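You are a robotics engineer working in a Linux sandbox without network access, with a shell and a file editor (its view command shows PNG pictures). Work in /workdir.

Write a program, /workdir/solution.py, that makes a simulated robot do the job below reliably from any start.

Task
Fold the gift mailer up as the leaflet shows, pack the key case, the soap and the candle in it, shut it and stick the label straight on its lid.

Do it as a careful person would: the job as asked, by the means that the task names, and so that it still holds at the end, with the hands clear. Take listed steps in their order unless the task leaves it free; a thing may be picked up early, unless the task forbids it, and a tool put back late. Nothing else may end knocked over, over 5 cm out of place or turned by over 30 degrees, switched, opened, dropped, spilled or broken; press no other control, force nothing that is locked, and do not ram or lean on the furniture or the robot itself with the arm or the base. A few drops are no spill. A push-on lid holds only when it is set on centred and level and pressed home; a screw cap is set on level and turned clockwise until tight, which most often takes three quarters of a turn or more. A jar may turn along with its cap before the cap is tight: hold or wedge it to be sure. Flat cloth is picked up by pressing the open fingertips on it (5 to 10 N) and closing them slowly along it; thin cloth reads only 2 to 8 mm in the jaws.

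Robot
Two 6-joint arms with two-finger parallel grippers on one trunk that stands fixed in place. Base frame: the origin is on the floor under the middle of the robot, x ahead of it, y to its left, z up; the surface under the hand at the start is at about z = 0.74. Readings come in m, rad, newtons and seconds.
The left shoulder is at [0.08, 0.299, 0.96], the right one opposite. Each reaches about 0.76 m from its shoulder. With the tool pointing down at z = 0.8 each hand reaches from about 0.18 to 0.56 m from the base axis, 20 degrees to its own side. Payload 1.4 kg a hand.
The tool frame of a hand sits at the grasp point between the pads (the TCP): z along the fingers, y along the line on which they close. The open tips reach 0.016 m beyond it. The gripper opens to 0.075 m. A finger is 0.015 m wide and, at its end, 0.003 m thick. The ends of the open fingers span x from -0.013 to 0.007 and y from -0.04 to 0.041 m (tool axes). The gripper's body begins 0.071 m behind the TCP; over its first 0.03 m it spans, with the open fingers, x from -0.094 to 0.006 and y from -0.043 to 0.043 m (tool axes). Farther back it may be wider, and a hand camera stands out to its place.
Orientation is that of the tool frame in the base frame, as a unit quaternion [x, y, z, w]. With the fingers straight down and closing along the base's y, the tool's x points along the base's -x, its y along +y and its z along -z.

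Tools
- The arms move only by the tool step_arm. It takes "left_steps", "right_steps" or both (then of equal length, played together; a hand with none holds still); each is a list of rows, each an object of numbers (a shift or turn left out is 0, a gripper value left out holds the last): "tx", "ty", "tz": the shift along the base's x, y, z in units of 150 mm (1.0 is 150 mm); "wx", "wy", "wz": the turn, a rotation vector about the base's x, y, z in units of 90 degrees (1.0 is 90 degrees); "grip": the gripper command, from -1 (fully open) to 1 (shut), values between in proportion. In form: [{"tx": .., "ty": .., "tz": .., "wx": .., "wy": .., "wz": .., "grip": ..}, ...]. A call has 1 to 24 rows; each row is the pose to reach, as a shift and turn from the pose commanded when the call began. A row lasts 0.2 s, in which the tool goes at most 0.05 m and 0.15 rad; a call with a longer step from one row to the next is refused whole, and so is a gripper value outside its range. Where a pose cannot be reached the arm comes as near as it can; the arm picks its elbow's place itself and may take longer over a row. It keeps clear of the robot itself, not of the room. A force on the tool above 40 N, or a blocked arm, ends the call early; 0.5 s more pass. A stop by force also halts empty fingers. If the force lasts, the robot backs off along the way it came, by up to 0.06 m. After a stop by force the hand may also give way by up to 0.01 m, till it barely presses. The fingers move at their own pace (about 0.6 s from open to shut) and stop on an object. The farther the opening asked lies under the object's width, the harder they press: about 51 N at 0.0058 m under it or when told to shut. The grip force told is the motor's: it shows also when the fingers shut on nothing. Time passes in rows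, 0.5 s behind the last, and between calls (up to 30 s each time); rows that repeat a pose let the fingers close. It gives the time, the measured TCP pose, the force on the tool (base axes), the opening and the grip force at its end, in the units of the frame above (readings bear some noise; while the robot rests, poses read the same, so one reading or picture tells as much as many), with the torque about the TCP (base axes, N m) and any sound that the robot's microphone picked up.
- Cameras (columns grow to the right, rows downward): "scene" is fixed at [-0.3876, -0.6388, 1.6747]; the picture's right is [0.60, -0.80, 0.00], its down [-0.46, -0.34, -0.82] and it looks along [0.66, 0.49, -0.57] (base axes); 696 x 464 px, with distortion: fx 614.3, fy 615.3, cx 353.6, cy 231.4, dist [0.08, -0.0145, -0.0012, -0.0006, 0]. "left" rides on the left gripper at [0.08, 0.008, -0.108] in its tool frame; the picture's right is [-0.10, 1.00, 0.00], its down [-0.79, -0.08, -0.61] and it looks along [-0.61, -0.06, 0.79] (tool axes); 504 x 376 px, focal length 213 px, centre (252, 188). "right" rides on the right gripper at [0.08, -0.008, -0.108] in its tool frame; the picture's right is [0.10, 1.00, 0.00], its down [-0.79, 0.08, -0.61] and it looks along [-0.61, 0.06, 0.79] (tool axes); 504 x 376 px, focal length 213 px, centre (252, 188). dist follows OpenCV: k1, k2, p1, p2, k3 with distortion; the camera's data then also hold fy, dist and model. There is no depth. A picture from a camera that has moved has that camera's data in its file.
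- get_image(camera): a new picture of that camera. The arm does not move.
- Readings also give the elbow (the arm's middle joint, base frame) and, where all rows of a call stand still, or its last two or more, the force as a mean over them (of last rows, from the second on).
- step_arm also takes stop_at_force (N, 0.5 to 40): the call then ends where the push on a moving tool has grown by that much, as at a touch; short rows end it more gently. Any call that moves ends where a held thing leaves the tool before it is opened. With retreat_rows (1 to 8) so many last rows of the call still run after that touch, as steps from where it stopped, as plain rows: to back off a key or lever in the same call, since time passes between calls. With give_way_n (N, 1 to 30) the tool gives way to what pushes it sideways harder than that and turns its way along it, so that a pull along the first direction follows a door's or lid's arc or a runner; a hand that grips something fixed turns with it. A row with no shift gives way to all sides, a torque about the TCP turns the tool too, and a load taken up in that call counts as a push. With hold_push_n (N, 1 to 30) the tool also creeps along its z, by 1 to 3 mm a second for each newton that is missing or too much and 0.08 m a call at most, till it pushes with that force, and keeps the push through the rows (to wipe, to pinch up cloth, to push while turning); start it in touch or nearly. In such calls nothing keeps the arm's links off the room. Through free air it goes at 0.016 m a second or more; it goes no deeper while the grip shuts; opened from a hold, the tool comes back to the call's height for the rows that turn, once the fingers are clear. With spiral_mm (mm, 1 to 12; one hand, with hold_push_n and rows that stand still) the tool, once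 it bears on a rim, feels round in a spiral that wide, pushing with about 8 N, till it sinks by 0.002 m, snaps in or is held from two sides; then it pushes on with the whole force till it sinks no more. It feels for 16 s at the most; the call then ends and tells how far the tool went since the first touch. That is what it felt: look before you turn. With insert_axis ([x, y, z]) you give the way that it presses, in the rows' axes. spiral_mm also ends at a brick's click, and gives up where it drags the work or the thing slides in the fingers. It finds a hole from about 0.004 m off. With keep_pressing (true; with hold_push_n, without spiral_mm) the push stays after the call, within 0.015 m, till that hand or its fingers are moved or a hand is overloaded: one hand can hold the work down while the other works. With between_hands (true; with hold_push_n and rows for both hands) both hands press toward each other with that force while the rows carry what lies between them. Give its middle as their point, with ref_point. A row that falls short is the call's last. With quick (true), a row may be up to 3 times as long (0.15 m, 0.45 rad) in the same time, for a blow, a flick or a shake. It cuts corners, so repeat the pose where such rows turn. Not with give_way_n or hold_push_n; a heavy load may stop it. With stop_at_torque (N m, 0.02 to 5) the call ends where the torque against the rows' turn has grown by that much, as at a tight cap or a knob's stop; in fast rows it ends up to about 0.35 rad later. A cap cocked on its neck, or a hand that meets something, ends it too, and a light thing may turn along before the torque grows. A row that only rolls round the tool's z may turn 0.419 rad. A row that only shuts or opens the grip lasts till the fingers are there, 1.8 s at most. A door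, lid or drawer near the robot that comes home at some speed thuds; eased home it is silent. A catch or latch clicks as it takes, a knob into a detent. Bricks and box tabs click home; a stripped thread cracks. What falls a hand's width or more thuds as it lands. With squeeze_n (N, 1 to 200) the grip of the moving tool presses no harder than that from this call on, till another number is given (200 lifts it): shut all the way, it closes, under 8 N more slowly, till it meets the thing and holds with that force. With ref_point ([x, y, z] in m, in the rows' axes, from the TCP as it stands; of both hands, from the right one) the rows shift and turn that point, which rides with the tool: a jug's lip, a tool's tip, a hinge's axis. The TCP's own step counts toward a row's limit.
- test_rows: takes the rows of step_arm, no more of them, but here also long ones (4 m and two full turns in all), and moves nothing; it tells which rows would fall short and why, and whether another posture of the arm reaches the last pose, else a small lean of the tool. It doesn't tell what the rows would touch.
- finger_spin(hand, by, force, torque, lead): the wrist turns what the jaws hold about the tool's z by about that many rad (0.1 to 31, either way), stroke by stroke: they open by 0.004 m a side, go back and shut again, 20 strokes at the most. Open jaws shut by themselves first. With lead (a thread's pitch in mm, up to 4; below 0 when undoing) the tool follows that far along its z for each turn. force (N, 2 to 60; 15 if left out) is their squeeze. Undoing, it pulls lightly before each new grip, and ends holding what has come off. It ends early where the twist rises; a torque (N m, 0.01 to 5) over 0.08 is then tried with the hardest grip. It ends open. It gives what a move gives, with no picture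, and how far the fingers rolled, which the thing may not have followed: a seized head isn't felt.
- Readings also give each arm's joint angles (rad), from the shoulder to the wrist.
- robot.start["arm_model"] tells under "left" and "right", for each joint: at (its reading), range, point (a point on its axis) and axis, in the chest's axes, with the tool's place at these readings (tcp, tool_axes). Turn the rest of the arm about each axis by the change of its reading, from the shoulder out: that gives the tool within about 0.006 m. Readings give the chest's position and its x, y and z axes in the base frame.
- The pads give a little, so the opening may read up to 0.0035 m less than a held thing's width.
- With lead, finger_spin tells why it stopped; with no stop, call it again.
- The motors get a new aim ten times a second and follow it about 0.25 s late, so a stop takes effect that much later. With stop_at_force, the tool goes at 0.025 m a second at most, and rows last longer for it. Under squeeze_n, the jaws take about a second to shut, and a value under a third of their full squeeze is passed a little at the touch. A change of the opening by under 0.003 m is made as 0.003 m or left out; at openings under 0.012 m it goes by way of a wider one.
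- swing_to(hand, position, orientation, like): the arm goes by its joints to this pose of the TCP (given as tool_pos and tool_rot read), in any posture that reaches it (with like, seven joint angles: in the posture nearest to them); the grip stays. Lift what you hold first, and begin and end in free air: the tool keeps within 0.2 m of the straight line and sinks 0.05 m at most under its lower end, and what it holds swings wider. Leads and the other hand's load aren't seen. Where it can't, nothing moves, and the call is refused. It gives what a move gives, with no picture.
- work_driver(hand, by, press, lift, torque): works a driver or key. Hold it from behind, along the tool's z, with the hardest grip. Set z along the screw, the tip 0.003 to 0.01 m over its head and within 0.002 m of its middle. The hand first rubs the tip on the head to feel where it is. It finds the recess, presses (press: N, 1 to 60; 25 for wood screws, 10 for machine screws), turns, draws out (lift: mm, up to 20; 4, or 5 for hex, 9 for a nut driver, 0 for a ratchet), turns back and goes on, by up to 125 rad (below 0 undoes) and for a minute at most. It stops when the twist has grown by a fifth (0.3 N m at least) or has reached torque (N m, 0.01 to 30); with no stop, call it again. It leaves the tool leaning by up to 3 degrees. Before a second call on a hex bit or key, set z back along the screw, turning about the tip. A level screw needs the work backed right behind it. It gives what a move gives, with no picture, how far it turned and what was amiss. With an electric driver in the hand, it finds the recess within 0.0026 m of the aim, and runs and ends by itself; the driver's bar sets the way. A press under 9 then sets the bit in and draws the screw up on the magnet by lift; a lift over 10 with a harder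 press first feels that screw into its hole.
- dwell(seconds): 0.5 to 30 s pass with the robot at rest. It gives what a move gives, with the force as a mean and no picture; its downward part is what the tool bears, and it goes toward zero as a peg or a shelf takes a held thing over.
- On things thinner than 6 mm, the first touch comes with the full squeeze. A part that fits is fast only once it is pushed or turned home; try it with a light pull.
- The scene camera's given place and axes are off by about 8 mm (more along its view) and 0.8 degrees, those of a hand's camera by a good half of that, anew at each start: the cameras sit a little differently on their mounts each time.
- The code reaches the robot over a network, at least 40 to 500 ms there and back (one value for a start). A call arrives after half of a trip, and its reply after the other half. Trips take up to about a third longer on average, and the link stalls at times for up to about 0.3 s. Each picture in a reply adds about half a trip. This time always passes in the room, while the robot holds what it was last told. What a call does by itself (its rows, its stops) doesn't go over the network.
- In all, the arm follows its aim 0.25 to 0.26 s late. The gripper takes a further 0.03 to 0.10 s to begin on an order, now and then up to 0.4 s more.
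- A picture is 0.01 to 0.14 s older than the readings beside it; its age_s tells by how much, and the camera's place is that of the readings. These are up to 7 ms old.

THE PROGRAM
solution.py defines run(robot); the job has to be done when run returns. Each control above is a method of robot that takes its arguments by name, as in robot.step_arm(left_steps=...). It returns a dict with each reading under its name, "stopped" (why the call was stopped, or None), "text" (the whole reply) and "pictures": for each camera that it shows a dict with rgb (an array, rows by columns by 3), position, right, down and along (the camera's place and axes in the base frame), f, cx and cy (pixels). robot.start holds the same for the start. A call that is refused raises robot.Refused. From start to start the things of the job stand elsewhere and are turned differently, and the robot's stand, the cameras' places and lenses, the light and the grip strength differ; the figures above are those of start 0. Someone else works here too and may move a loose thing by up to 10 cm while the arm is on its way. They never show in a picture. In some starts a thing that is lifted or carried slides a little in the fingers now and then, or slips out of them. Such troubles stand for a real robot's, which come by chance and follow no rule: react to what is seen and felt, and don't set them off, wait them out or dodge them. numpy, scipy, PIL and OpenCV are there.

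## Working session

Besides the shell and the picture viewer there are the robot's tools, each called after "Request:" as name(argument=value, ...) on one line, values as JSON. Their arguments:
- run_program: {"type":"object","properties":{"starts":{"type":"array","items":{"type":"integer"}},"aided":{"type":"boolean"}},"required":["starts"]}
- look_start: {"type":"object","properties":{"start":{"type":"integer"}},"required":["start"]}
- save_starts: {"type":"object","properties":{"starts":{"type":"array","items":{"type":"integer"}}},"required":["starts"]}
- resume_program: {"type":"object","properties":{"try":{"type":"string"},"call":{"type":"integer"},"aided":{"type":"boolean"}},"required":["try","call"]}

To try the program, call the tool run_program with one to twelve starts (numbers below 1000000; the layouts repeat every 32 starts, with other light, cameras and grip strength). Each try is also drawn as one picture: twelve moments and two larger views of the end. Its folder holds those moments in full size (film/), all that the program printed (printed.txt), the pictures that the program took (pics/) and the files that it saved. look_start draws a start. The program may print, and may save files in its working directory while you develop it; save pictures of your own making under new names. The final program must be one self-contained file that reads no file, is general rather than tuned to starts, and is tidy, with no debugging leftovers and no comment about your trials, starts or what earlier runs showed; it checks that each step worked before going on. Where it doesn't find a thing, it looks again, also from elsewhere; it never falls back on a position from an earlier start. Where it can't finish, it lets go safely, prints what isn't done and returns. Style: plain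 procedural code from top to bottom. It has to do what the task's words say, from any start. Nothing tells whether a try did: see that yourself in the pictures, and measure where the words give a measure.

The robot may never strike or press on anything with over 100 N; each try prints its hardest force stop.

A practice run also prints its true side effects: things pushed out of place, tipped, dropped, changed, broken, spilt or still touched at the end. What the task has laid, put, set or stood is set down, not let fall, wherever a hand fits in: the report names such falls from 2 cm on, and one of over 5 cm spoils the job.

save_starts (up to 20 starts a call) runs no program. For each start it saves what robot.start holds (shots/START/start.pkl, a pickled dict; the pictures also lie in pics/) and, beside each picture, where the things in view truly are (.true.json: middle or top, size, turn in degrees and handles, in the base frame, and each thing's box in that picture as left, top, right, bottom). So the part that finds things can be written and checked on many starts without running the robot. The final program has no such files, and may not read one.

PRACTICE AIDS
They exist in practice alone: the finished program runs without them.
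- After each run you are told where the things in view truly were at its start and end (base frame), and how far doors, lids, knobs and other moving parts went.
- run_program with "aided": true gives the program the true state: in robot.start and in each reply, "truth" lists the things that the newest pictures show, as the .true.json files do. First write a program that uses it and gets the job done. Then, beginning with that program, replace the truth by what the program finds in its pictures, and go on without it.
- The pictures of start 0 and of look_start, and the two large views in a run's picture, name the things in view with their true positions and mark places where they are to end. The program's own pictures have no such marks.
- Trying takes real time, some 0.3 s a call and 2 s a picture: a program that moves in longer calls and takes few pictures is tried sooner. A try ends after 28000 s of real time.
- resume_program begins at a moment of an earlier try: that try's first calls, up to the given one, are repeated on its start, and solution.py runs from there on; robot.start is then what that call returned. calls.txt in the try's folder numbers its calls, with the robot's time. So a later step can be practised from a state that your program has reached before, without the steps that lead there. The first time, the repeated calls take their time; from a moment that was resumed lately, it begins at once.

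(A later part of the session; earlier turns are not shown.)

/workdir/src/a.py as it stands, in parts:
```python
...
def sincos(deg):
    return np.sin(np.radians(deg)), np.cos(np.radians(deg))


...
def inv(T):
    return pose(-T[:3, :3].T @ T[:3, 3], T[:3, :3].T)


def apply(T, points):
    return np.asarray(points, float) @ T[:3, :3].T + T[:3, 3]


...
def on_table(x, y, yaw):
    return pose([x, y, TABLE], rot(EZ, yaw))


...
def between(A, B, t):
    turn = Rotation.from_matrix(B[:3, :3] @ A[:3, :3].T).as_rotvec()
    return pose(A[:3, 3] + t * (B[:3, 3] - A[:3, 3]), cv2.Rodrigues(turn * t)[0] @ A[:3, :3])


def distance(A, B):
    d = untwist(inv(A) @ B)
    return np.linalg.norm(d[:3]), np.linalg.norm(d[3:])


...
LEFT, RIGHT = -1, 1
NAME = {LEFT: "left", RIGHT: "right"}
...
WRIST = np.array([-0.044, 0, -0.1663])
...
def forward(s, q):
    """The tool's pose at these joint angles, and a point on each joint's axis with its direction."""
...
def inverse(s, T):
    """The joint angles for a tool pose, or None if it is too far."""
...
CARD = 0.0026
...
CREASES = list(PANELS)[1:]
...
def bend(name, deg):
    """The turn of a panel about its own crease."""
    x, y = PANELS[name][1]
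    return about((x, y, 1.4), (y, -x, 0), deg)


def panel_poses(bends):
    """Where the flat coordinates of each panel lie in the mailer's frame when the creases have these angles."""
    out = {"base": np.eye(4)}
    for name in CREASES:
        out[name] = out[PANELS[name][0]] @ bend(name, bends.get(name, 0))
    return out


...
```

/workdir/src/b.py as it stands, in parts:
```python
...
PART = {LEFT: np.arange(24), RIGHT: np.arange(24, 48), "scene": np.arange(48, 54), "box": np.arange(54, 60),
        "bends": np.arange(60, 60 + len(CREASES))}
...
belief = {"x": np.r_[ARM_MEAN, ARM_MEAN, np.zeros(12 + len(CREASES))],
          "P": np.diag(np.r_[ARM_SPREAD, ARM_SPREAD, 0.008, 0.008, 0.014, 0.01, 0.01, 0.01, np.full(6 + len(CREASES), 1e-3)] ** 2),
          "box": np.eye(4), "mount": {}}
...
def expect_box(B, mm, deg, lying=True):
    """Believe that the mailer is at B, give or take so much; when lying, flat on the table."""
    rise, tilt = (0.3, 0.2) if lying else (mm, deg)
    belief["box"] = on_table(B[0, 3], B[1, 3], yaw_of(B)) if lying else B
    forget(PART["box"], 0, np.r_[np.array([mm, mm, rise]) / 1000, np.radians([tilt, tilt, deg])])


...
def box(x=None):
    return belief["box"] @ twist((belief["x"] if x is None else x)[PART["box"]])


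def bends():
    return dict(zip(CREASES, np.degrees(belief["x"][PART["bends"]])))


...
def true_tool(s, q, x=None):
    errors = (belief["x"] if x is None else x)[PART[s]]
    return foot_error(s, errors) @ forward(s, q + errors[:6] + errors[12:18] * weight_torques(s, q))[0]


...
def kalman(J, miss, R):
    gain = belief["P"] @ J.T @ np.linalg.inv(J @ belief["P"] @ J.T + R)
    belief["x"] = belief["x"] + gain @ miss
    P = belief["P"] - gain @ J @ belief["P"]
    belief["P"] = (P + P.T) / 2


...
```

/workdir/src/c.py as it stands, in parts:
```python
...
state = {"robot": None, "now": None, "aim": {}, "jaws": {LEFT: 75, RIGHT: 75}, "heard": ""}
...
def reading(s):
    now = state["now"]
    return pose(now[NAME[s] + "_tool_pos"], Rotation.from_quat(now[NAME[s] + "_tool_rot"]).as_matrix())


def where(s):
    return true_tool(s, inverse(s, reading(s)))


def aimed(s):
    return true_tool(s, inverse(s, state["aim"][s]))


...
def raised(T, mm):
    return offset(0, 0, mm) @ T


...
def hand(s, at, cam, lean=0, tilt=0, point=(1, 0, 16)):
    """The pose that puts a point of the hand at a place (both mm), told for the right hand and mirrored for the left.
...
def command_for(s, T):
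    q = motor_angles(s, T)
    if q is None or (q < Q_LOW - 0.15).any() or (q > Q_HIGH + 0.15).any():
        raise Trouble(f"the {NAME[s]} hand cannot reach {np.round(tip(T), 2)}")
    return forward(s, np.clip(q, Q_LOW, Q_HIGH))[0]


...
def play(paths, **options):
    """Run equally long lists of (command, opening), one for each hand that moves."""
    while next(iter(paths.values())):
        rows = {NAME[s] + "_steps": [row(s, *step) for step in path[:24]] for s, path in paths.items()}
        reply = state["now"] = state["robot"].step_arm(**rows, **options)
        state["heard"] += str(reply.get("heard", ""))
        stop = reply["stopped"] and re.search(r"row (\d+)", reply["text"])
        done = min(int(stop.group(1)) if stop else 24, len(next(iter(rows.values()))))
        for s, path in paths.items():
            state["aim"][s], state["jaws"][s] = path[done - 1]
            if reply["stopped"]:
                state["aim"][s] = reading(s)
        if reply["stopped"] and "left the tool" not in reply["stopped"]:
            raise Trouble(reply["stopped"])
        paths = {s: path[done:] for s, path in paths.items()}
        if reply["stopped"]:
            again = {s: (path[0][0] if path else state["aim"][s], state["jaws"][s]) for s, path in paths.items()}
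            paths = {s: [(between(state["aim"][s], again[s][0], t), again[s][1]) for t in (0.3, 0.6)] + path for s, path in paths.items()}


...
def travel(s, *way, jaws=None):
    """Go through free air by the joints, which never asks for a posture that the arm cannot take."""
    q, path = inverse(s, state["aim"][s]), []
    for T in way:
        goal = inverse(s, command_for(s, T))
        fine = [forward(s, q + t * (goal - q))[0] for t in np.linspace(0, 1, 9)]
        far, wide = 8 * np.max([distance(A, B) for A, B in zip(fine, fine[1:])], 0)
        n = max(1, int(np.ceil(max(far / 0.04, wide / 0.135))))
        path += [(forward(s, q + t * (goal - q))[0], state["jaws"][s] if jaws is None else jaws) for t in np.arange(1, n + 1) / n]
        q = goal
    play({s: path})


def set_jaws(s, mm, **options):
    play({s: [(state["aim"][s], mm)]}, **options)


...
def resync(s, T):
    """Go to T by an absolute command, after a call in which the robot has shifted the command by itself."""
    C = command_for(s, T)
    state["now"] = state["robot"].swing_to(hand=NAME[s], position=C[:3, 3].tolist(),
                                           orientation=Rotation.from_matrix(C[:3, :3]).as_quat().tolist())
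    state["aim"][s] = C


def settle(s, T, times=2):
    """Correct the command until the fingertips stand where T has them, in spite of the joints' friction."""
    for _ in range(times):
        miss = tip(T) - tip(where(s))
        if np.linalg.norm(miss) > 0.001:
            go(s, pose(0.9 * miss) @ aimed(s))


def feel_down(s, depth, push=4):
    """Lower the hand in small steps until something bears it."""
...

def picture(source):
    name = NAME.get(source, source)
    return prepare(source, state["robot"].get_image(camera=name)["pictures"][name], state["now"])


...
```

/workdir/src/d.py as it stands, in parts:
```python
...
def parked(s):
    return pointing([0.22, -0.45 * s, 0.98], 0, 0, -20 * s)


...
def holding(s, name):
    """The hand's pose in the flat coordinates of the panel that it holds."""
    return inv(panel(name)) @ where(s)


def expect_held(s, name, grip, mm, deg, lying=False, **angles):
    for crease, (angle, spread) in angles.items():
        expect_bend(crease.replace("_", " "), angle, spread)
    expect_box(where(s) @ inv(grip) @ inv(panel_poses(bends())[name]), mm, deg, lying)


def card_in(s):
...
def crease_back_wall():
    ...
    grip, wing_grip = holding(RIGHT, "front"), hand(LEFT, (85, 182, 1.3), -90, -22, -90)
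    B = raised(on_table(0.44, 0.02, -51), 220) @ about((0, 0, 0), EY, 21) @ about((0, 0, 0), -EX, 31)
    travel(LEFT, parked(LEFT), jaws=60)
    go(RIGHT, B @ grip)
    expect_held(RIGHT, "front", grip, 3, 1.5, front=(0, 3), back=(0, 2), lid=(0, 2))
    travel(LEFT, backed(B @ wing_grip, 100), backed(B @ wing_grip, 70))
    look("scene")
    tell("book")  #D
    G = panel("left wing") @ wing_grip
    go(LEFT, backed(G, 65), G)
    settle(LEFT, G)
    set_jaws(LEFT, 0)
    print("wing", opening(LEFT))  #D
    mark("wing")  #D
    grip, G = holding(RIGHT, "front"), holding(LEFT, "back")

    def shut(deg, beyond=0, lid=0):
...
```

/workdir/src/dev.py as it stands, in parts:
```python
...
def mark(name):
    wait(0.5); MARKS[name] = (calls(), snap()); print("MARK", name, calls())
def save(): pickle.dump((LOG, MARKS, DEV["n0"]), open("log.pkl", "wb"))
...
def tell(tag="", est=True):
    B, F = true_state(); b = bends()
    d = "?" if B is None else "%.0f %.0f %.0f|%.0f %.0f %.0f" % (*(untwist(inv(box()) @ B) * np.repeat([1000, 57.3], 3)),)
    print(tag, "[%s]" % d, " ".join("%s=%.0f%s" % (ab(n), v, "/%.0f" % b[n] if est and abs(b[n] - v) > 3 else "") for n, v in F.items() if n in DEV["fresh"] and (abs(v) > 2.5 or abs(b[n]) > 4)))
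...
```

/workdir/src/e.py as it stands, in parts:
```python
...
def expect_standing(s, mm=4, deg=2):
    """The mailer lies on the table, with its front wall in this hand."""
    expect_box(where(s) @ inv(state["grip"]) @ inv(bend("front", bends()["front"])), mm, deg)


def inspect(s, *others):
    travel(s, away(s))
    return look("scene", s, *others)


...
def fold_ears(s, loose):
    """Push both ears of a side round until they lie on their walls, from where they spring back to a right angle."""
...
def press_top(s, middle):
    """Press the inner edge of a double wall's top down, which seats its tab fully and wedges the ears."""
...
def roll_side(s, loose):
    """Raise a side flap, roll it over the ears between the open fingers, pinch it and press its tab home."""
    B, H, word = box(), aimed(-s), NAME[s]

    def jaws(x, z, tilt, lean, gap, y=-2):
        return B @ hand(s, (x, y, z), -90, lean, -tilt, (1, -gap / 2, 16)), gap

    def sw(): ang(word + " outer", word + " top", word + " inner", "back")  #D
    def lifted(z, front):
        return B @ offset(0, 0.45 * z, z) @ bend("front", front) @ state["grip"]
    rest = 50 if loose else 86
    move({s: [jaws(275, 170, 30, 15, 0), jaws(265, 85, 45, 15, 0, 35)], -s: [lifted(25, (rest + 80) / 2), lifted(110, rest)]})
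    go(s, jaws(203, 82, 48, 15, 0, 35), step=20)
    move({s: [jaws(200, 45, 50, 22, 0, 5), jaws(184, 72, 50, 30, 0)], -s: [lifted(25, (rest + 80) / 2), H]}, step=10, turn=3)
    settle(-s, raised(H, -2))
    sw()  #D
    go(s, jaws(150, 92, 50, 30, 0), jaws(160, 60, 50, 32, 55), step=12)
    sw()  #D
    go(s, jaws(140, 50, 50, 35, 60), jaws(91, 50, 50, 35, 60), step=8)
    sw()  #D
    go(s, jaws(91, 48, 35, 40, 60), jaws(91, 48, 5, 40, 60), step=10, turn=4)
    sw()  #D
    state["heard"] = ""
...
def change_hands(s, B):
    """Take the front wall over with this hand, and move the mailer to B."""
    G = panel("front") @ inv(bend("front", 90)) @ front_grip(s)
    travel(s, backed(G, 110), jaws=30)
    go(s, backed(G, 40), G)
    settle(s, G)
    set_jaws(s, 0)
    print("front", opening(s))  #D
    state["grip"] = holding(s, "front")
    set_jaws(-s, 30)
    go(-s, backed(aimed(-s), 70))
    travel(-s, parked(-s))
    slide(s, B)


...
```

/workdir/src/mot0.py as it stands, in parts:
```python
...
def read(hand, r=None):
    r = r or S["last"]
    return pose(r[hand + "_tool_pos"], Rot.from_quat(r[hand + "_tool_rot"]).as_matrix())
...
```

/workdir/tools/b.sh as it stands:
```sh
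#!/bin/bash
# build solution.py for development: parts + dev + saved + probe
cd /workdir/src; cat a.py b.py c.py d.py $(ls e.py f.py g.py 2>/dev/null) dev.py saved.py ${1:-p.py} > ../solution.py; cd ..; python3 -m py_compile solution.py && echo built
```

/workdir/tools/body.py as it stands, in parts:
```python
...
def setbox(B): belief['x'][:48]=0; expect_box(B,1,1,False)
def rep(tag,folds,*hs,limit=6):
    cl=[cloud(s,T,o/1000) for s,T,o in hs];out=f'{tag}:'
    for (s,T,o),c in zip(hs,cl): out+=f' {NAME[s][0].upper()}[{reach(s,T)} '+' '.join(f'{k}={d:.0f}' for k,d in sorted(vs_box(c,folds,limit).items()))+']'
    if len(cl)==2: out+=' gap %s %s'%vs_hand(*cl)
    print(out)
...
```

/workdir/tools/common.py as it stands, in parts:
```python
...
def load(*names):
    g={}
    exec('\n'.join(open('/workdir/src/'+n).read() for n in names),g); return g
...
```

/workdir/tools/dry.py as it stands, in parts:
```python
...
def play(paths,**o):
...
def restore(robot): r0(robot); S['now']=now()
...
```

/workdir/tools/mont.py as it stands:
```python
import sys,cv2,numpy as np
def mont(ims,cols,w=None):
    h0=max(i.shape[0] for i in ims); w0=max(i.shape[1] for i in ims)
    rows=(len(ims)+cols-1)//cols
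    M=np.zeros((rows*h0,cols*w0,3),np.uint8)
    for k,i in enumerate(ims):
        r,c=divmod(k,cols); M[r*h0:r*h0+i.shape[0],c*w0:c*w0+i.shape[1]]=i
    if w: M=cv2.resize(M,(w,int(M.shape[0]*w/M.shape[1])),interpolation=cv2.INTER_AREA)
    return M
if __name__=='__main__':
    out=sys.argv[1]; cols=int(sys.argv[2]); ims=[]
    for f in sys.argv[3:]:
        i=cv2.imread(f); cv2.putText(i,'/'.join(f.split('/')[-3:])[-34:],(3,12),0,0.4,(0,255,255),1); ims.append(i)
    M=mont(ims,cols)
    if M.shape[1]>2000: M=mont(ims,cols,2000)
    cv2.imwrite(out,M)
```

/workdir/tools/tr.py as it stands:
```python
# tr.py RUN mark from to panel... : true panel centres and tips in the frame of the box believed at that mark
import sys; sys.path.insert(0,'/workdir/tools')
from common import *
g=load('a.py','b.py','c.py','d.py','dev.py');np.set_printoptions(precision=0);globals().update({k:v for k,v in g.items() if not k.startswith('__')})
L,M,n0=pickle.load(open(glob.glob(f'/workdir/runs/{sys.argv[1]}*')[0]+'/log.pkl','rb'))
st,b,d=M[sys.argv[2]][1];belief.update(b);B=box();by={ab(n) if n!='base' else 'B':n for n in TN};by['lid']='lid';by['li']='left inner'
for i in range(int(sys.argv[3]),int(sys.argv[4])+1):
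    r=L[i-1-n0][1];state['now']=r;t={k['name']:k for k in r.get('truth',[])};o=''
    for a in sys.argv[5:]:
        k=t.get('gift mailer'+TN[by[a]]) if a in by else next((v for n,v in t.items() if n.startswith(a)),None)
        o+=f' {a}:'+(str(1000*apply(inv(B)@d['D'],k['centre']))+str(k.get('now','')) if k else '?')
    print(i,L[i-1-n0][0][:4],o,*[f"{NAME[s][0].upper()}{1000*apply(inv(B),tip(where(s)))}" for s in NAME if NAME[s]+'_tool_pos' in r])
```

```bash
cd /workdir && python3 tools/tr.py 047 changed 147 161 rfe rbe fr B 2>&1 | cut -c1-220; sed -n '147,161p' runs/047_start9/calls.txt | cut -c1-160; python3 - <<'E'
import pickle
L,M,n0=pickle.load(open('/workdir/runs/047_start9/log.pkl','rb'))
for i in (149,150,153,154): print(i,L[i-1-n0][1]['text'][:330].replace('\n',' | '))
E
```

```text
147 dwel  rfe:? rbe:? fr:[ -1. -60.  35.]87.3 B:[-1. -7.  2.] L[-51. -57.  49.] R[218.   6. 214.]
148 step  rfe:[108. -58.  35.]1.1 rbe:? fr:[ -1. -60.  35.]87.3 B:[-1. -7.  2.] L[-51. -57.  49.] R[160. -23.  92.]
149 step  rfe:[ 99. -44.  34.]30.9 rbe:[98. 57. 34.]-19.6 fr:[ -5. -58.  35.]87.7 B:[-6. -6.  2.] L[-54. -57.  49.] R[69.  4. 47.]
150 step  rfe:[ 99. -40.  34.]30.9 rbe:[97. 62. 34.]-19.6 fr:[ -5. -57.  35.]87.7 B:[-7. -4.  2.] L[-54. -56.  49.] R[ 41. -27.  48.]
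151 dwel  rfe:[ 99. -41.  34.]30.9 rbe:[97. 61. 34.]-19.6 fr:[ -5. -57.  35.]87.7 B:[-7. -4.  2.] L[-54. -56.  49.] R[ 41. -27.  48.]
152 step  rfe:[100. -40.  35.]30.9 rbe:[99. 61. 35.]-19.6 fr:[ -3. -55.  35.]87.0 B:[-5. -2.  2.] L[-53. -54.  49.] R[142.   7.  61.]
153 step  rfe:? rbe:[99. 61. 35.]-19.6 fr:[ -3. -55.  35.]87.0 B:[-5. -2.  2.] L[-53. -54.  49.] R[157.  75.  52.]
154 step  rfe:[101. -42.  34.]30.9 rbe:[99. 39. 38.]29.1 fr:[ -3. -56.  35.]88.7 B:[-4. -3.  3.] L[-53. -54.  49.] R[93. 53. 42.]
155 step  rfe:? rbe:[76. 46. 35.]61.8 fr:[ -7. -50.  36.]88.1 B:[-14.   3.   1.] L[-56. -54.  49.] R[57. 84. 38.]
156 dwel  rfe:? rbe:[76. 46. 35.]61.8 fr:[ -7. -50.  36.]88.1 B:[-14.   3.   1.] L[-56. -54.  49.] R[57. 84. 38.]
157 step  rfe:? rbe:[103.  30.  38.]28.1 fr:[ -2. -64.  36.]88.6 B:[ -1. -11.   3.] L[-51. -60.  49.] R[144.  44.  63.]
158 step  rfe:? rbe:? fr:[ -2. -63.  36.]88.6 B:[ -1. -11.   3.] L[-51. -60.  49.] R[217.   2. 212.]
159 get_  rfe:? rbe:? fr:[ -2. -63.  36.]88.6 B:[ -1. -11.   3.]
160 get_  rfe:[103. -51.  37.]30.9 rbe:? fr:[ -2. -63.  36.]88.6 B:[ -1. -11.   3.]
161 dwel  rfe:[103. -50.  37.]30.9 rbe:? fr:[ -1. -63.  36.]88.5 B:[ -1. -10.   3.] L[-51. -60.  49.] R[216.   2. 212.]
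147 266.8 s dwell
148 269.4 s step_arm
149 274.9 s step_arm
150 277.0 s step_arm
151 279.7 s dwell
152 282.8 s step_arm
153 285.3 s step_arm
154 290.9 s step_arm
155 294.2 s step_arm
156 296.9 s dwell
157 299.6 s step_arm
158 302.2 s step_arm
159 302.4 s get_image
160 302.9 s get_image
161 304.3 s dwell
149 time: 274.9 | left_tool_pos: [0.3162, 0.1028, 0.7985] | left_tool_rot: [0.649, 0.679, -0.222, 0.261] | left_wrist_force: [0.2, 2.5, 6.1] | left_moment: [0.13, 0.07, 0.03] | left_opening: 0.0026 | left_grip_force: 58.1 | left_joint angles: [0.468, 0.248, 0.0, 2.445, 0.023, 0.998, -0.93] | left_elbow: [0.1348, 0.2618, 1.2159] | right_tool_pos: [0.3
150 time: 277.0 | left_tool_pos: [0.3168, 0.1024, 0.7985] | left_tool_rot: [0.645, 0.683, -0.223, 0.262] | left_wrist_force: [-1.2, 1.5, 5.6] | left_moment: [0.06, 0.09, 0.13] | left_opening: 0.0026 | left_grip_force: 57.9 | left_joint angles: [0.468, 0.248, 0.0, 2.445, 0.017, 1.0, -0.916] | left_elbow: [0.1361, 0.2619, 1.216] | right_tool_pos: [0.35
153 time: 285.3 | left_tool_pos: [0.3187, 0.1015, 0.7986] | left_tool_rot: [0.648, 0.679, -0.22, 0.265] | left_wrist_force: [-0.2, 1.1, 3.2] | left_moment: [0.17, 0.01, 0.07] | left_opening: 0.0026 | left_grip_force: 58.0 | left_joint angles: [0.469, 0.25, 0.0, 2.445, 0.007, 1.002, -0.923] | left_elbow: [0.136, 0.2609, 1.2159] | right_tool_pos: [0.45
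154 time: 290.9 | left_tool_pos: [0.3183, 0.1014, 0.7986] | left_tool_rot: [0.65, 0.677, -0.221, 0.266] | left_wrist_force: [-1.6, 1.9, 5.4] | left_moment: [0.21, -0.08, -0.06] | left_opening: 0.0026 | left_grip_force: 57.7 | left_joint angles: [0.469, 0.25, 0.0, 2.445, 0.01, 0.998, -0.93] | left_elbow: [0.136, 0.2609, 1.2159] | right_tool_pos: [0.42
```

View /workdir/runs/047_start9/film.png

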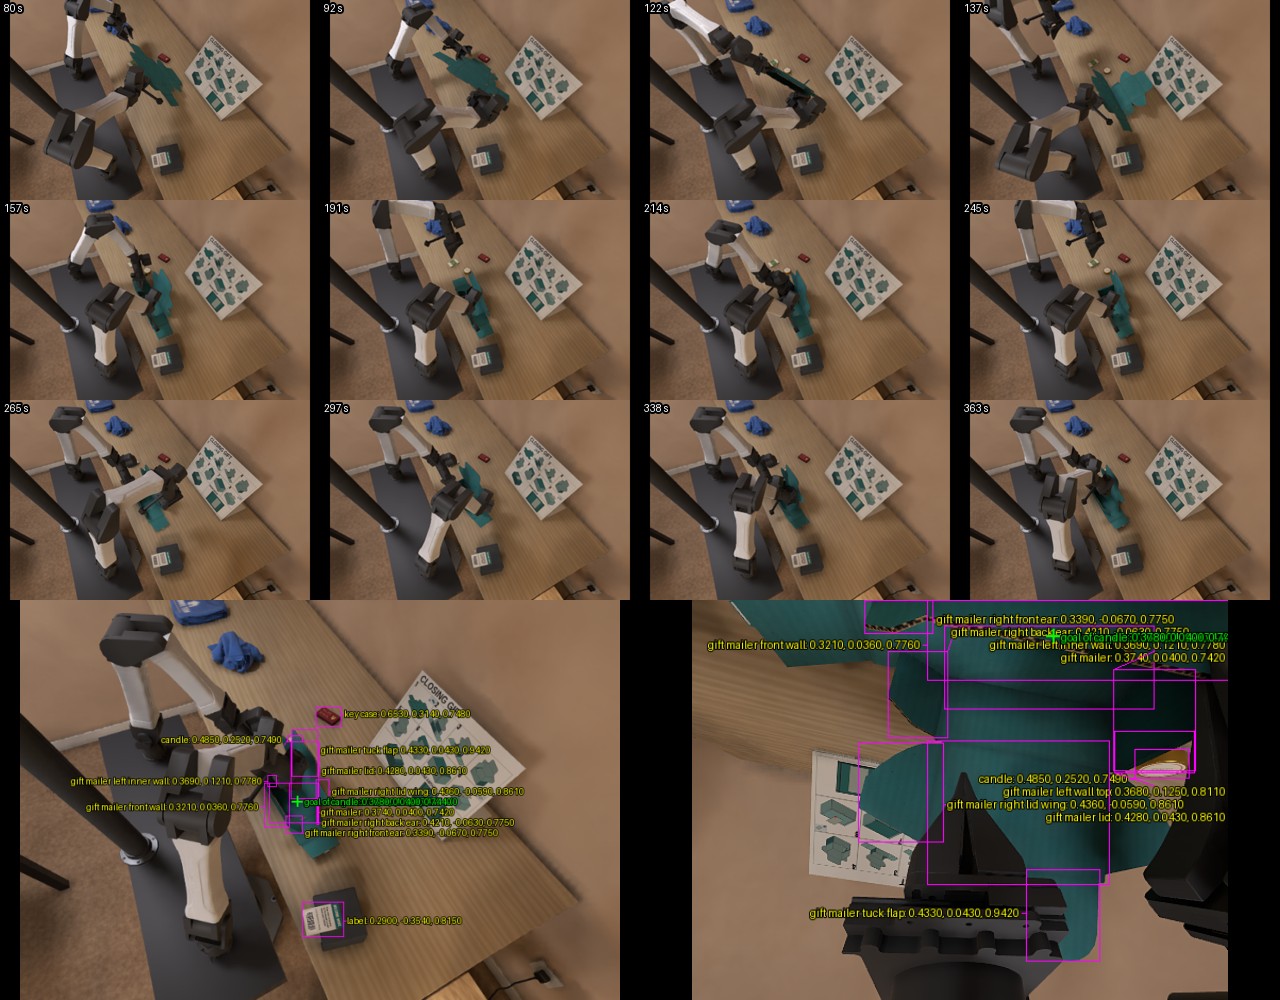

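```bash
cd /workdir && python3 - <<'E'
import pickle,re,numpy as np,glob,collections
L,M,n0=pickle.load(open('/workdir/runs/047_start9/log.pkl','rb'))
for i in range(133,149):
    r=L[i-1-n0][1]
    if 'right_tool_pos' in r: print(i,L[i-1-n0][0],r['right_tool_pos'],r['left_tool_pos'],[l for l in r['text'].split('\n') if not re.match(r'(left|right)_|time|chest',l)][:3])
print([k for k in L[3][1]])
st=M['changed'][1][0];print({s:np.round(T[:3,3],4) for s,T in st['aim'].items()})
c=collections.Counter()
for d in sorted(glob.glob('/workdir/runs/0[34]*')):
    try: X=pickle.load(open(d+'/log.pkl','rb'))
    except: continue
    X=X[0] if isinstance(X,tuple) else X
    for e in X:
        try:
            for l in e[1]['text'].split('\n'):
                if not re.match(r'(left|right)_|time|chest',l): c[re.sub(r'[\d.]+','N',l)[:170]]+=1
        except Exception: pass
for k,v in c.most_common(20): print(v,k)
E
```

```text
135 step_arm [0.3326, -0.0669, 0.8001] [0.3501, 0.1273, 0.8808] ["left joints allow a turn about the tool's z of: [0.698, -3.491]"]
136 step_arm [0.3326, -0.0669, 0.8001] [0.3494, 0.053, 0.7989] ["left joints allow a turn about the tool's z of: [1.047, -3.142]"]
137 step_arm [0.3325, -0.0669, 0.8001] [0.3516, 0.0516, 0.8013] ["left joints allow a turn about the tool's z of: [1.047, -3.142]"]
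138 step_arm [0.3325, -0.0669, 0.8001] [0.3511, 0.0526, 0.7998] ["left joints allow a turn about the tool's z of: [1.047, -3.142]"]
139 step_arm [0.3341, -0.0675, 0.8004] [0.3504, 0.0531, 0.7994] ["left joints allow a turn about the tool's z of: [1.047, -3.142]"]
140 step_arm [0.3306, -0.0686, 0.7983] [0.3508, 0.053, 0.7995] ["right joints allow a turn about the tool's z of: [2.967, -1.222]"]
141 step_arm [0.3256, -0.1113, 0.8497] [0.3508, 0.053, 0.7995] ["right joints allow a turn about the tool's z of: [3.142, -1.047]"]
142 step_arm [0.2424, -0.4343, 1.0083] [0.3509, 0.053, 0.7995] ["right joints allow a turn about the tool's z of: [2.443, -1.92]"]
143 step_arm [0.2424, -0.4349, 1.0091] [0.3165, 0.0998, 0.7987] ["left joints allow a turn about the tool's z of: [1.047, -3.142]"]
144 step_arm [0.3901, -0.1751, 0.9712] [0.3164, 0.0997, 0.7987] ["right joints allow a turn about the tool's z of: [1.745, -2.443]"]
147 dwell [0.3902, -0.1752, 0.9713] [0.3164, 0.0997, 0.7987] []
148 step_arm [0.3611, -0.1306, 0.8483] [0.3164, 0.0996, 0.7987] ["right joints allow a turn about the tool's z of: [0.698, -3.491]"]
['stopped', 'text', 'time', 'left_tool_pos', 'left_tool_rot', 'left_wrist_force', 'left_moment', 'left_opening', 'left_grip_force', 'left_joint angles', 'left_elbow', 'right_tool_pos', 'right_tool_rot', 'right_wrist_force', 'right_moment', 'right_opening', 'right_grip_force', 'right_joint angles', 'right_elbow', "left joints allow a turn about the tool's z of", 'chest position', 'chest axes', 'truth', 'pictures']
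{-1: array([0.316 , 0.102 , 0.7982]), 1: array([ 0.369 , -0.1879,  0.9564])}
495 left joints allow a turn about the tool's z of: [N, -N]
245 right joints allow a turn about the tool's z of: [N, -N]
213 taken
71 every row is in reach
17 stops so far: N, the hardest at N N
7 stopped in row N (left hand): the held thing left the tool; the commanded pose is now the measured one
2 stopped in row N (left hand): the force on the tool passed its limit at N N (the readings are from after the stop); the commanded pose is now the measured one
2 heard: click
2 right hand out of reach, approached as far as the arm can: row N (row N: the arm would meet the robot's body; short by N m and N rad)
2 right joints allow a turn about the tool's z of: [N, N]
```

```bash
cd /workdir && python3 - <<'E'
import sys; sys.path.insert(0,'/workdir/tools')
import pickle,re,numpy as np,glob
from common import *
g=load('a.py','b.py','c.py','d.py');globals().update({k:v for k,v in g.items() if not k.startswith('__')})
np.set_printoptions(precision=3,suppress=True)
L,M,n0=pickle.load(open('/workdir/runs/038_start9/log.pkl','rb'))
for i in range(1,20):
    r=L[i-1][1]
    if 'right_tool_pos' in r: print(i,r['right_tool_pos'],r['left_tool_pos'])
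L,M,n0=pickle.load(open('/workdir/runs/047_start9/log.pkl','rb'))
belief.update(M['changed'][1][1])
C=command_for(RIGHT,parked(RIGHT));print(C[:3,3],apply(C,WRIST),inverse(RIGHT,C))
for i in (141,142):
    state['now']=L[i-1-n0][1];T=reading(RIGHT);print(apply(T,WRIST),inverse(RIGHT,T),state['now']['time'])
state['now']=L[140-n0][1];q0=inverse(RIGHT,reading(RIGHT));q1=inverse(RIGHT,C)
for t in np.linspace(0,1,11): T=forward(RIGHT,q0+t*(q1-q0))[0];print(T[:3,3],apply(T,WRIST),apply(T,[0.1,0,-0.117]))
E
```

```text
1 [0.2197, -0.4504, 0.9962] [0.2218, 0.4488, 0.9961]
3 [0.2195, -0.4506, 0.9962] [0.3298, 0.0953, 0.9061]
5 [0.2195, -0.4506, 0.9962] [0.3152, 0.0939, 0.8336]
7 [0.2195, -0.4506, 0.9962] [0.3286, 0.067, 0.8458]
9 [0.2195, -0.4506, 0.9962] [0.2201, 0.4517, 0.9958]
10 [0.3293, -0.0282, 0.9071] [0.2203, 0.4518, 0.9959]
12 [0.3142, -0.0247, 0.8337] [0.2204, 0.4518, 0.9959]
14 [0.3279, 0.0022, 0.8446] [0.2204, 0.4518, 0.9959]
16 [0.2197, -0.4495, 0.996] [0.2204, 0.4518, 0.996]
17 [0.2202, -0.4496, 0.9958] [0.2204, 0.4519, 0.996]
18 [0.3679, 0.0071, 0.7971] [0.3808, 0.2476, 0.8164]
[ 0.221 -0.448  0.997] [ 0.261 -0.466  1.164] [-0.69  -0.045  1.801  1.381  1.568 -0.283]
[ 0.313 -0.192  1.001] [ 0.405  0.092  2.38   0.226  0.943 -0.942] 256.3
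[ 0.276 -0.435  1.177] [-0.558 -0.086  1.787  1.354  1.62  -0.21 ] 260.2
[ 0.326 -0.111  0.85 ] [ 0.313 -0.192  1.001] [ 0.311 -0.264  0.867]
[ 0.344 -0.15   0.858] [ 0.327 -0.219  1.015] [ 0.303 -0.296  0.886]
[ 0.355 -0.191  0.868] [ 0.337 -0.248  1.029] [ 0.29  -0.326  0.907]
[ 0.359 -0.233  0.879] [ 0.343 -0.278  1.044] [ 0.274 -0.351  0.93 ]
[ 0.356 -0.274  0.892] [ 0.344 -0.309  1.06 ] [ 0.255 -0.372  0.954]
[ 0.346 -0.313  0.907] [ 0.34  -0.34   1.077] [ 0.234 -0.389  0.98 ]
[ 0.33  -0.35   0.923] [ 0.332 -0.37   1.093] [ 0.212 -0.401  1.006]
[ 0.309 -0.382  0.94 ] [ 0.32  -0.398  1.111] [ 0.19  -0.409  1.033]
[ 0.283 -0.41   0.958] [ 0.304 -0.424  1.128] [ 0.168 -0.413  1.06 ]
[ 0.254 -0.432  0.977] [ 0.284 -0.447  1.146] [ 0.148 -0.412  1.087]
[ 0.221 -0.448  0.997] [ 0.261 -0.466  1.164] [ 0.129 -0.409  1.114]
```

```bash
cd /workdir && python3 - <<'E'
import pickle,numpy as np
np.set_printoptions(precision=4,suppress=True)
L,M,n0=pickle.load(open('/workdir/runs/046_start9/log.pkl','rb'))
for k,(n,(st,b,d)) in M.items():
    r=L[n-1-n0][1];print(k,n,*[(1000*(np.array(r[w+'_tool_pos'])-st['aim'][s][:3,3])).round(0) for s,w in((-1,'left'),(1,'right'))])
for i in range(66,100):
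    r=L[i-1-n0][1]
    if 'right_tool_pos' in r and (i<77 or i>92): print(i,r['right_tool_pos'],r['right_wrist_force'])
E
```

```text
wing 51 [ 1. -0. -2.] [-1.  0. -2.]
laid 76 [ 1. -1.  1.] [6. 3. 5.]
ears 93 [ 1.  0. -0.] [8. 5. 5.]
straddled 109 [-0.  0. -0.] [26. 15. 17.]
rolled 123 [ 2. -1. -2.] [28. 15. 17.]
66 [0.3236, -0.0757, 0.9215] [-1.2, -1.3, 1.0]
67 [0.3294, -0.0702, 0.8132] [-1.5, -0.6, 2.1]
68 [0.3291, -0.0707, 0.8101] [1.7, 1.2, 1.1]
69 [0.329, -0.0708, 0.8068] [0.6, 0.4, 3.0]
70 [0.3291, -0.0707, 0.8042] [-0.1, 0.6, 2.1]
71 [0.3291, -0.0704, 0.8011] [-1.3, -0.2, 2.1]
72 [0.3291, -0.0702, 0.8002] [-0.8, -1.6, 11.2]
73 [0.3291, -0.07, 0.8003] [-0.8, 0.2, 8.7]
76 [0.3292, -0.0699, 0.8002] [-1.0, -1.1, 9.0]
93 [0.3314, -0.0684, 0.8005] [-1.3, 0.3, 5.9]
94 [0.3446, -0.0701, 0.8941] [-0.8, -0.7, 0.3]
95 [0.3426, -0.0765, 0.8885] [-1.4, -2.6, 0.5]
97 [0.3333, -0.0684, 0.8006] [-1.3, -3.6, 4.7]
98 [0.3311, -0.0687, 0.7991] [0.2, -3.7, 17.6]
99 [0.3285, -0.0693, 0.7979] [-1.9, -4.4, 20.0]
```

```bash
cd /workdir && python3 - <<'E'
s=open('src/c.py').read()
s=s.replace('''            state["aim"][s], state["jaws"][s] = path[done - 1]
            if reply["stopped"]:
                state["aim"][s] = reading(s)
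''','''            state["aim"][s], state["jaws"][s] = path[done - 1]
        if reply["stopped"]:
            state["aim"] = {s: reading(s) for s in NAME}
''')
s=s.replace('''        q = goal
    play({s: path})
''','''        q = goal
    play({s: path})
    if distance(reading(s), state["aim"][s])[0] > 0.012:
        resync(s, way[-1])
''')
s=s.replace('''def picture(source):''','''def in_jaws(s, name):
    """Tell the filter that this panel lies flat between the pads of a hand."""
    q, x = inverse(s, reading(s)), belief["x"]

    def miss(x):
        G = inv(box(x) @ panel_poses(bends(x))[name]) @ true_tool(s, q, x)
        return np.array([apply(G, (0, 0, 0.008))[2] - CARD / 2, G[2, 0], G[2, 2]])
    kalman(np.stack([miss(x + e) - miss(x) for e in 1e-5 * np.eye(len(x))], 1) / 1e-5, -miss(x), np.diag([0.001, 0.03, 0.04]) ** 2)


def picture(source):''')
open('src/c.py','w').write(s)
s=open('src/b.py').read()
s=s.replace('''def bends():
    return dict(zip(CREASES, np.degrees(belief["x"][PART["bends"]])))''','''def bends(x=None):
    return dict(zip(CREASES, np.degrees((belief["x"] if x is None else x)[PART["bends"]])))''')
open('src/b.py','w').write(s)
s=open('src/d.py').read()
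s=s.replace('''    expect_box(where(s) @ inv(grip) @ inv(panel_poses(bends())[name]), mm, deg, lying)
''','''    expect_box(where(s) @ inv(grip) @ inv(panel_poses(bends())[name]), mm, deg, lying)
    in_jaws(s, name)
''')
open('src/d.py','w').write(s)
s=open('src/e.py').read()
s=s.replace('''    expect_box(where(s) @ inv(state["grip"]) @ inv(bend("front", bends()["front"])), mm, deg)
''','''    expect_held(s, "front", state["grip"], mm, deg, True)
''')
s=s.replace("    B, H, word = box(), aimed(-s), NAME[s]\n","    B, H, word = box(), where(-s), NAME[s]\n")
s=s.replace("-s: [lifted(25, (rest + 80) / 2), H]}, step=10, turn=3)\n    settle(-s, raised(H, -2))","-s: [lifted(25, (rest + 80) / 2), raised(H, 4)]}, step=10, turn=3)\n    settle(-s, raised(H, 4))\n    feel_down(-s, 9)")
s=s.replace('''    state["grip"] = holding(s, "front")
    set_jaws(-s, 30)''','''    in_jaws(s, "front")
    state["grip"] = holding(s, "front")
    set_jaws(-s, 30)''')
open('src/e.py','w').write(s)
E
cat > src/p.py <<'E'
def run(robot):
  try:
    restore(robot)
    resync(RIGHT, where(RIGHT)); expect_standing(RIGHT)
    travel(LEFT, box() @ hand(LEFT, (99, 0, 100), -90, 45)); press_top(LEFT, 85.5); inspect(LEFT); tell("pressed")
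    change_hands(LEFT, on_table(0.375, 0.04, -87)); mark("changed")
    fold_ears(RIGHT, False); mark("ears2"); roll_side(RIGHT, False); mark("rolled2")
  finally: save()
E
tools/b.sh; python3 tools/dry.py
```

```text
built
dry done
```

Request:
resume_program(try="046_start9", call=123, aided=true)

```text
start 9: the program ran to its end; ended at 356 s after 74 calls; force stops 0; side effects: gift box front is still touched; picture: runs/048_start9/film.png
truly, at the start (base frame, m): gift mailer middle [0.353, 0.012, 0.741], turned -91.0 degrees; key case middle [0.653, 0.314, 0.748], turned 112.0 degrees; gift mailer inside top [0.357, 0.012, 0.743], turned -91.0 degrees; soap middle [0.425, 0.365, 0.748], turned 13.0 degrees; candle middle [0.485, 0.252, 0.749], turned -59.0 degrees; label middle [0.29, -0.354, 0.815], turned -105.0 degrees; label feeder middle [0.327, -0.364, 0.777], turned -105.0 degrees; gift mailer left inner wall middle [0.359, 0.21, 0.741], turned to -0.0 degrees (shut 90.0, open 0.0); gift mailer left wall top middle [0.358, 0.173, 0.741], turned to -0.0 degrees (shut 90.0, open 0.0); gift mailer left outer wall middle [0.357, 0.135, 0.741], turned to -0.0 degrees (shut 90.0, open 0.0); gift mailer left front ear middle [0.272, 0.122, 0.741], turned to -0.0 degrees (shut 90.0, open 0.0); gift mailer left back ear middle [0.441, 0.118, 0.741], turned to 0.0 degrees (shut 90.0, open 0.0); gift mailer front wall middle [0.268, 0.014, 0.741], turned to 0.0 degrees (shut 90.0, open 0.0); gift mailer left lid wing middle [0.526, 0.11, 0.741], turned to 0.0 degrees (shut 90.0, open 0.0); gift mailer back wall middle [0.44, 0.01, 0.741], turned to -0.0 degrees (shut 90.0, open 0.0); gift mailer right inner wall middle [0.348, -0.186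, 0.741], turned to -0.0 degrees (shut 90.0, open 0.0)
truly, at the end (base frame, m): gift mailer middle [0.382, 0.041, 0.743], turned -84.0 degrees; key case middle [0.653, 0.314, 0.748], turned 112.0 degrees; gift mailer inside top [0.386, 0.042, 0.745], turned -84.0 degrees; soap middle [0.425, 0.365, 0.748], turned 13.0 degrees; candle middle [0.485, 0.252, 0.749], turned -59.0 degrees; label middle [0.29, -0.354, 0.815], turned -105.0 degrees; gift mailer left front ear middle [0.344, 0.123, 0.776], turned to 89.4 degrees (shut 90.0, open 0.0); gift mailer left wall top middle [0.372, 0.126, 0.812], turned to 84.4 degrees (shut 90.0, open 0.0); gift mailer left inner wall middle [0.373, 0.122, 0.779], turned to 95.0 degrees (shut 90.0, open 0.0); gift mailer left outer wall middle [0.373, 0.129, 0.778], turned to 89.6 degrees (shut 90.0, open 0.0); gift mailer front wall middle [0.33, 0.036, 0.776], turned to 88.9 degrees (shut 90.0, open 0.0); gift mailer left back ear middle [0.402, 0.129, 0.777], turned to 89.5 degrees (shut 90.0, open 0.0); gift mailer back wall middle [0.433, 0.046, 0.779], turned to 89.4 degrees (shut 90.0, open 0.0); gift mailer left lid wing middle [0.422, 0.148, 0.863], turned to 1.2 degrees (shut 90.0, open 0.0); gift mailer lid middle [0.432, 0.046, 0.864], turned to -1.2 degrees (shut 90.0, open 0.0); gift mailer right front ear middle [0.361, -0.046, 0.776], turned to 89.8 degrees (shut 90.0, open 0.0)
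truly, parts that move: gift mailer left inner wall turns from 90 (shut) to 0 (open) degrees: -0 at the start, -0 to 95 on the way, 95 at the end; gift mailer left wall top turns from 90 (shut) to 0 (open) degrees: -0 at the start, -0 to 84.7 on the way, 84.4 at the end; gift mailer left outer wall turns from 90 (shut) to 0 (open) degrees: -0 at the start, -0 to 90.4 on the way, 89.6 at the end; gift mailer left front ear turns from 90 (shut) to 0 (open) degrees: -0 at the start, -0 to 90.1 on the way, 89.4 at the end; gift mailer left back ear turns from 90 (shut) to 0 (open) degrees: 0 at the start, 0 to 90 on the way, 89.5 at the end; gift mailer front wall turns from 90 (shut) to 0 (open) degrees: 0 at the start, 0 to 88.9 on the way, 88.9 at the end; gift mailer left lid wing turns from 90 (shut) to 0 (open) degrees: 0 at the start, 0 to 1.4 on the way, 1.2 at the end; gift mailer back wall turns from 90 (shut) to 0 (open) degrees: -0 at the start, -0 to 89.4 on the way, 89.4 at the end
<85 84 89?> (-83 -3 73|3 5 14) 
pressed [1 -4 1|2 -0 0] lfe=90 li=95 fr=86 ba=89/94 rbe=-20/-40 li=-1/-5
front 2.6
slid [-1 -5 0|1 -0 1] lfe=90/86 li=95/92 lo=90/85 lt=85 fr=88 ba=89/93 lbe=90 li=-1/-5
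MARK changed 146
<172 88 89?> (50 -43 35|-0 -5 1) <98 88 89?> 
<172 86 89> (51 49 32|-2 2 4) <97 86 89?> 
ears [-0 -4 0|0 -0 1] lfe=90/85 li=95/92 lo=90/85 lt=84/81 rfe=98/90 fr=86 ba=89/92 lbe=90 li=-1/-4
MARK ears2 160
<32 10 9 89?> <71 6 5 89?> <90 48 11 89?> <90 98 11 89?> <90 99 54 89?> STOP 173 stopped in row 8 (right hand): the held thing left the tool;
<90 70 107 89?> 13.5
<90 69 109 89?> <90 69 109 89?> <90 69 109 89?> <90 69 109 89?> <90 70 110 89?> <90 70 110 89?> <90 70 110 89?> <90 73 107 89?> HEARD 185 click
<90 86 94 89?> <94 87 89?> (87 -4 72|-3 5 14) 
rolled [-1 -3 2|2 0 1] lfe=89/85 li=95/91 lo=90/86 lt=84/80 rfe=90 fr=89 ba=89 lbe=90 li=-1/-4
MARK rolled2 197
```

```bash
cd /workdir
cat > tmp/t.py <<'E'
import sys; sys.path.insert(0,'/workdir/tools')
from body import *
B=on_table(0.38,0.02,-90);setbox(B)
F0={'front':87,'back':89,'lid':0}
for w in NAME.values(): F0.update({w+' outer':90,w+' top':90,w+' inner':90,w+' front ear':90,w+' back ear':90})
def P(F,n): return B@panel_poses(F)[n]
def tuck_grip(s,F,x=40,lean=40): return P(F,'tuck')@hand(s,(x,246,1.3),0,0,0)@np.eye(4)
# tuck grip in standing coordinates -> flat
def tg(s,F,x=35,lean=40,z=197): return P(F,'tuck')@inv(panel_poses({'back':90})['tuck'])@hand(s,(x,51.5,z),0,lean,0)
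def push(s,deg,r=42,z=127):
    sn,cs=sincos(deg);at=(77.5+r*cs+3*sn,51.5-r*sn+3*cs,z);edge=(4,0,15)
    first,last=hand(s,at,-90,-4,-50,edge),hand(s,at,-160,-22,np.interp(deg,(100,170),(-48,-53)),edge)
    return B@between(first,last,np.clip((deg-20)/80,0,1))
for d in (-15,0,30,60,90,120,150,172):
    F=dict(F0,**{'left wing':max(d,0)});rep(f'wing{d}',F,(LEFT,push(LEFT,d),0),(RIGHT,tg(RIGHT,F),2.6),limit=5)
for t in (0,40,80,100,118):
  for lid in (0,-15):
    F=dict(F0,**{'left wing':98,'right wing':98,'tuck':t,'lid':lid});T=tg(LEFT,F);rep(f'tuck{t} lid{lid} {inverse(LEFT,T).round(1)} wx {apply(T,WRIST)[0]:.3f}',F,(LEFT,T,2.6),limit=5)
E
python3 tmp/t.py
```

```text
wing-15: L[ ] R[ f+/tuck=0 f-/tuck=0 tip+/tuck=0 tip-/tuck=0] gap 999 
wing0: L[ f+/left wing=0 f-/left wing=0 tip+/left wing=0 tip-/left wing=0] R[ f+/tuck=0 f-/tuck=0 tip+/tuck=0 tip-/tuck=0] gap 999 
wing30: L[ f+/left wing=1 f-/left wing=0 tip+/left wing=0 tip-/left wing=0] R[ f+/tuck=0 f-/tuck=0 tip+/tuck=0 tip-/tuck=0] gap 999 
wing60: L[ f+/left wing=3 f-/left wing=2 tip+/left wing=0 tip-/left wing=0] R[ f+/tuck=0 f-/tuck=0 tip+/tuck=0 tip-/tuck=0] gap 999 
wing90: L[ tip+/left wing=0 tip-/left wing=0] R[ f+/tuck=0 f-/tuck=0 tip+/tuck=0 tip-/tuck=0] gap 999 
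wing120: L[ tip+/left wing=1 tip-/left wing=0] R[ f+/tuck=0 f-/tuck=0 tip+/tuck=0 tip-/tuck=0] gap 999 
wing150: L[ tip+/left wing=2 tip-/left wing=0] R[ f+/tuck=0 f-/tuck=0 tip+/tuck=0 tip-/tuck=0] gap 999 
wing172: L[ f+/left wing=0 f+/lid=2 f-/left wing=0 f-/lid=1 tip+/left wing=0 tip+/lid=2 tip-/left wing=0 tip-/lid=1] R[ f+/tuck=0 f-/tuck=0 tip+/tuck=0 tip-/tuck=0] gap 999 
tuck0 lid0 [ 0.4  0.5  1.4  0.9  0.9 -1.1] wx 0.438: L[ f+/tuck=0 f-/tuck=0 tip+/tuck=0 tip-/tuck=0]
tuck0 lid-15 [ 0.3  0.9  0.7  1.5  0.8 -1.1] wx 0.514: L[J4:0.02  f+/tuck=0 f-/tuck=0 tip+/tuck=0 tip-/tuck=0]
tuck40 lid0 [ 0.6 -0.   2.3 -0.1  1.3 -1.1] wx 0.311: L[ f+/tuck=0 f-/tuck=0 tip+/tuck=0 tip-/tuck=0]
tuck40 lid-15 [ 0.5  0.2  1.9  0.3  1.1 -1.1] wx 0.381: L[ f+/tuck=0 f-/tuck=0 tip+/tuck=0 tip-/tuck=0]
tuck80 lid0 [ 0.7  0.4  2.8 -1.5  1.6 -1.4] wx 0.242: L[J4:0.08  f+/tuck=0 f-/tuck=0 tip+/tuck=0 tip-/tuck=0]
tuck80 lid-15 [ 0.6  0.1  2.6 -0.8  1.5 -1.3] wx 0.284: L[ f+/tuck=0 f-/tuck=0 tip+/tuck=0 tip-/tuck=0]
tuck100 lid0 [ 0.7  0.9  2.7 -2.2  1.6 -1.7] wx 0.241: L[J4:-0.65  f+/tuck=0 f-/left wing=0 f-/tuck=0 tip+/tuck=0 tip-/tuck=0]
tuck100 lid-15 [ 0.7  0.6  2.7 -1.6  1.5 -1.5] wx 0.266: L[J4:-0.09  f+/tuck=0 f-/left wing=0 f-/tuck=0 tip+/tuck=0 tip-/tuck=0]
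tuck118 lid0 [ 0.7  1.3  2.4 -2.5  1.5 -1.9] wx 0.260: L[J4:-0.98  f+/left wing=0 f+/tuck=0 f-/left wing=0 f-/tuck=0 rail/front=0 rail/left inner=3 rail/left top=3 tip+/tuck=0 tip-/tuck=0]
tuck118 lid-15 [ 0.7  1.   2.6 -2.2  1.5 -1.7] wx 0.269: L[J4:-0.64  f+/left wing=0 f+/tuck=0 f-/left wing=0 f-/tuck=0 tip+/tuck=0 tip-/tuck=0]
```

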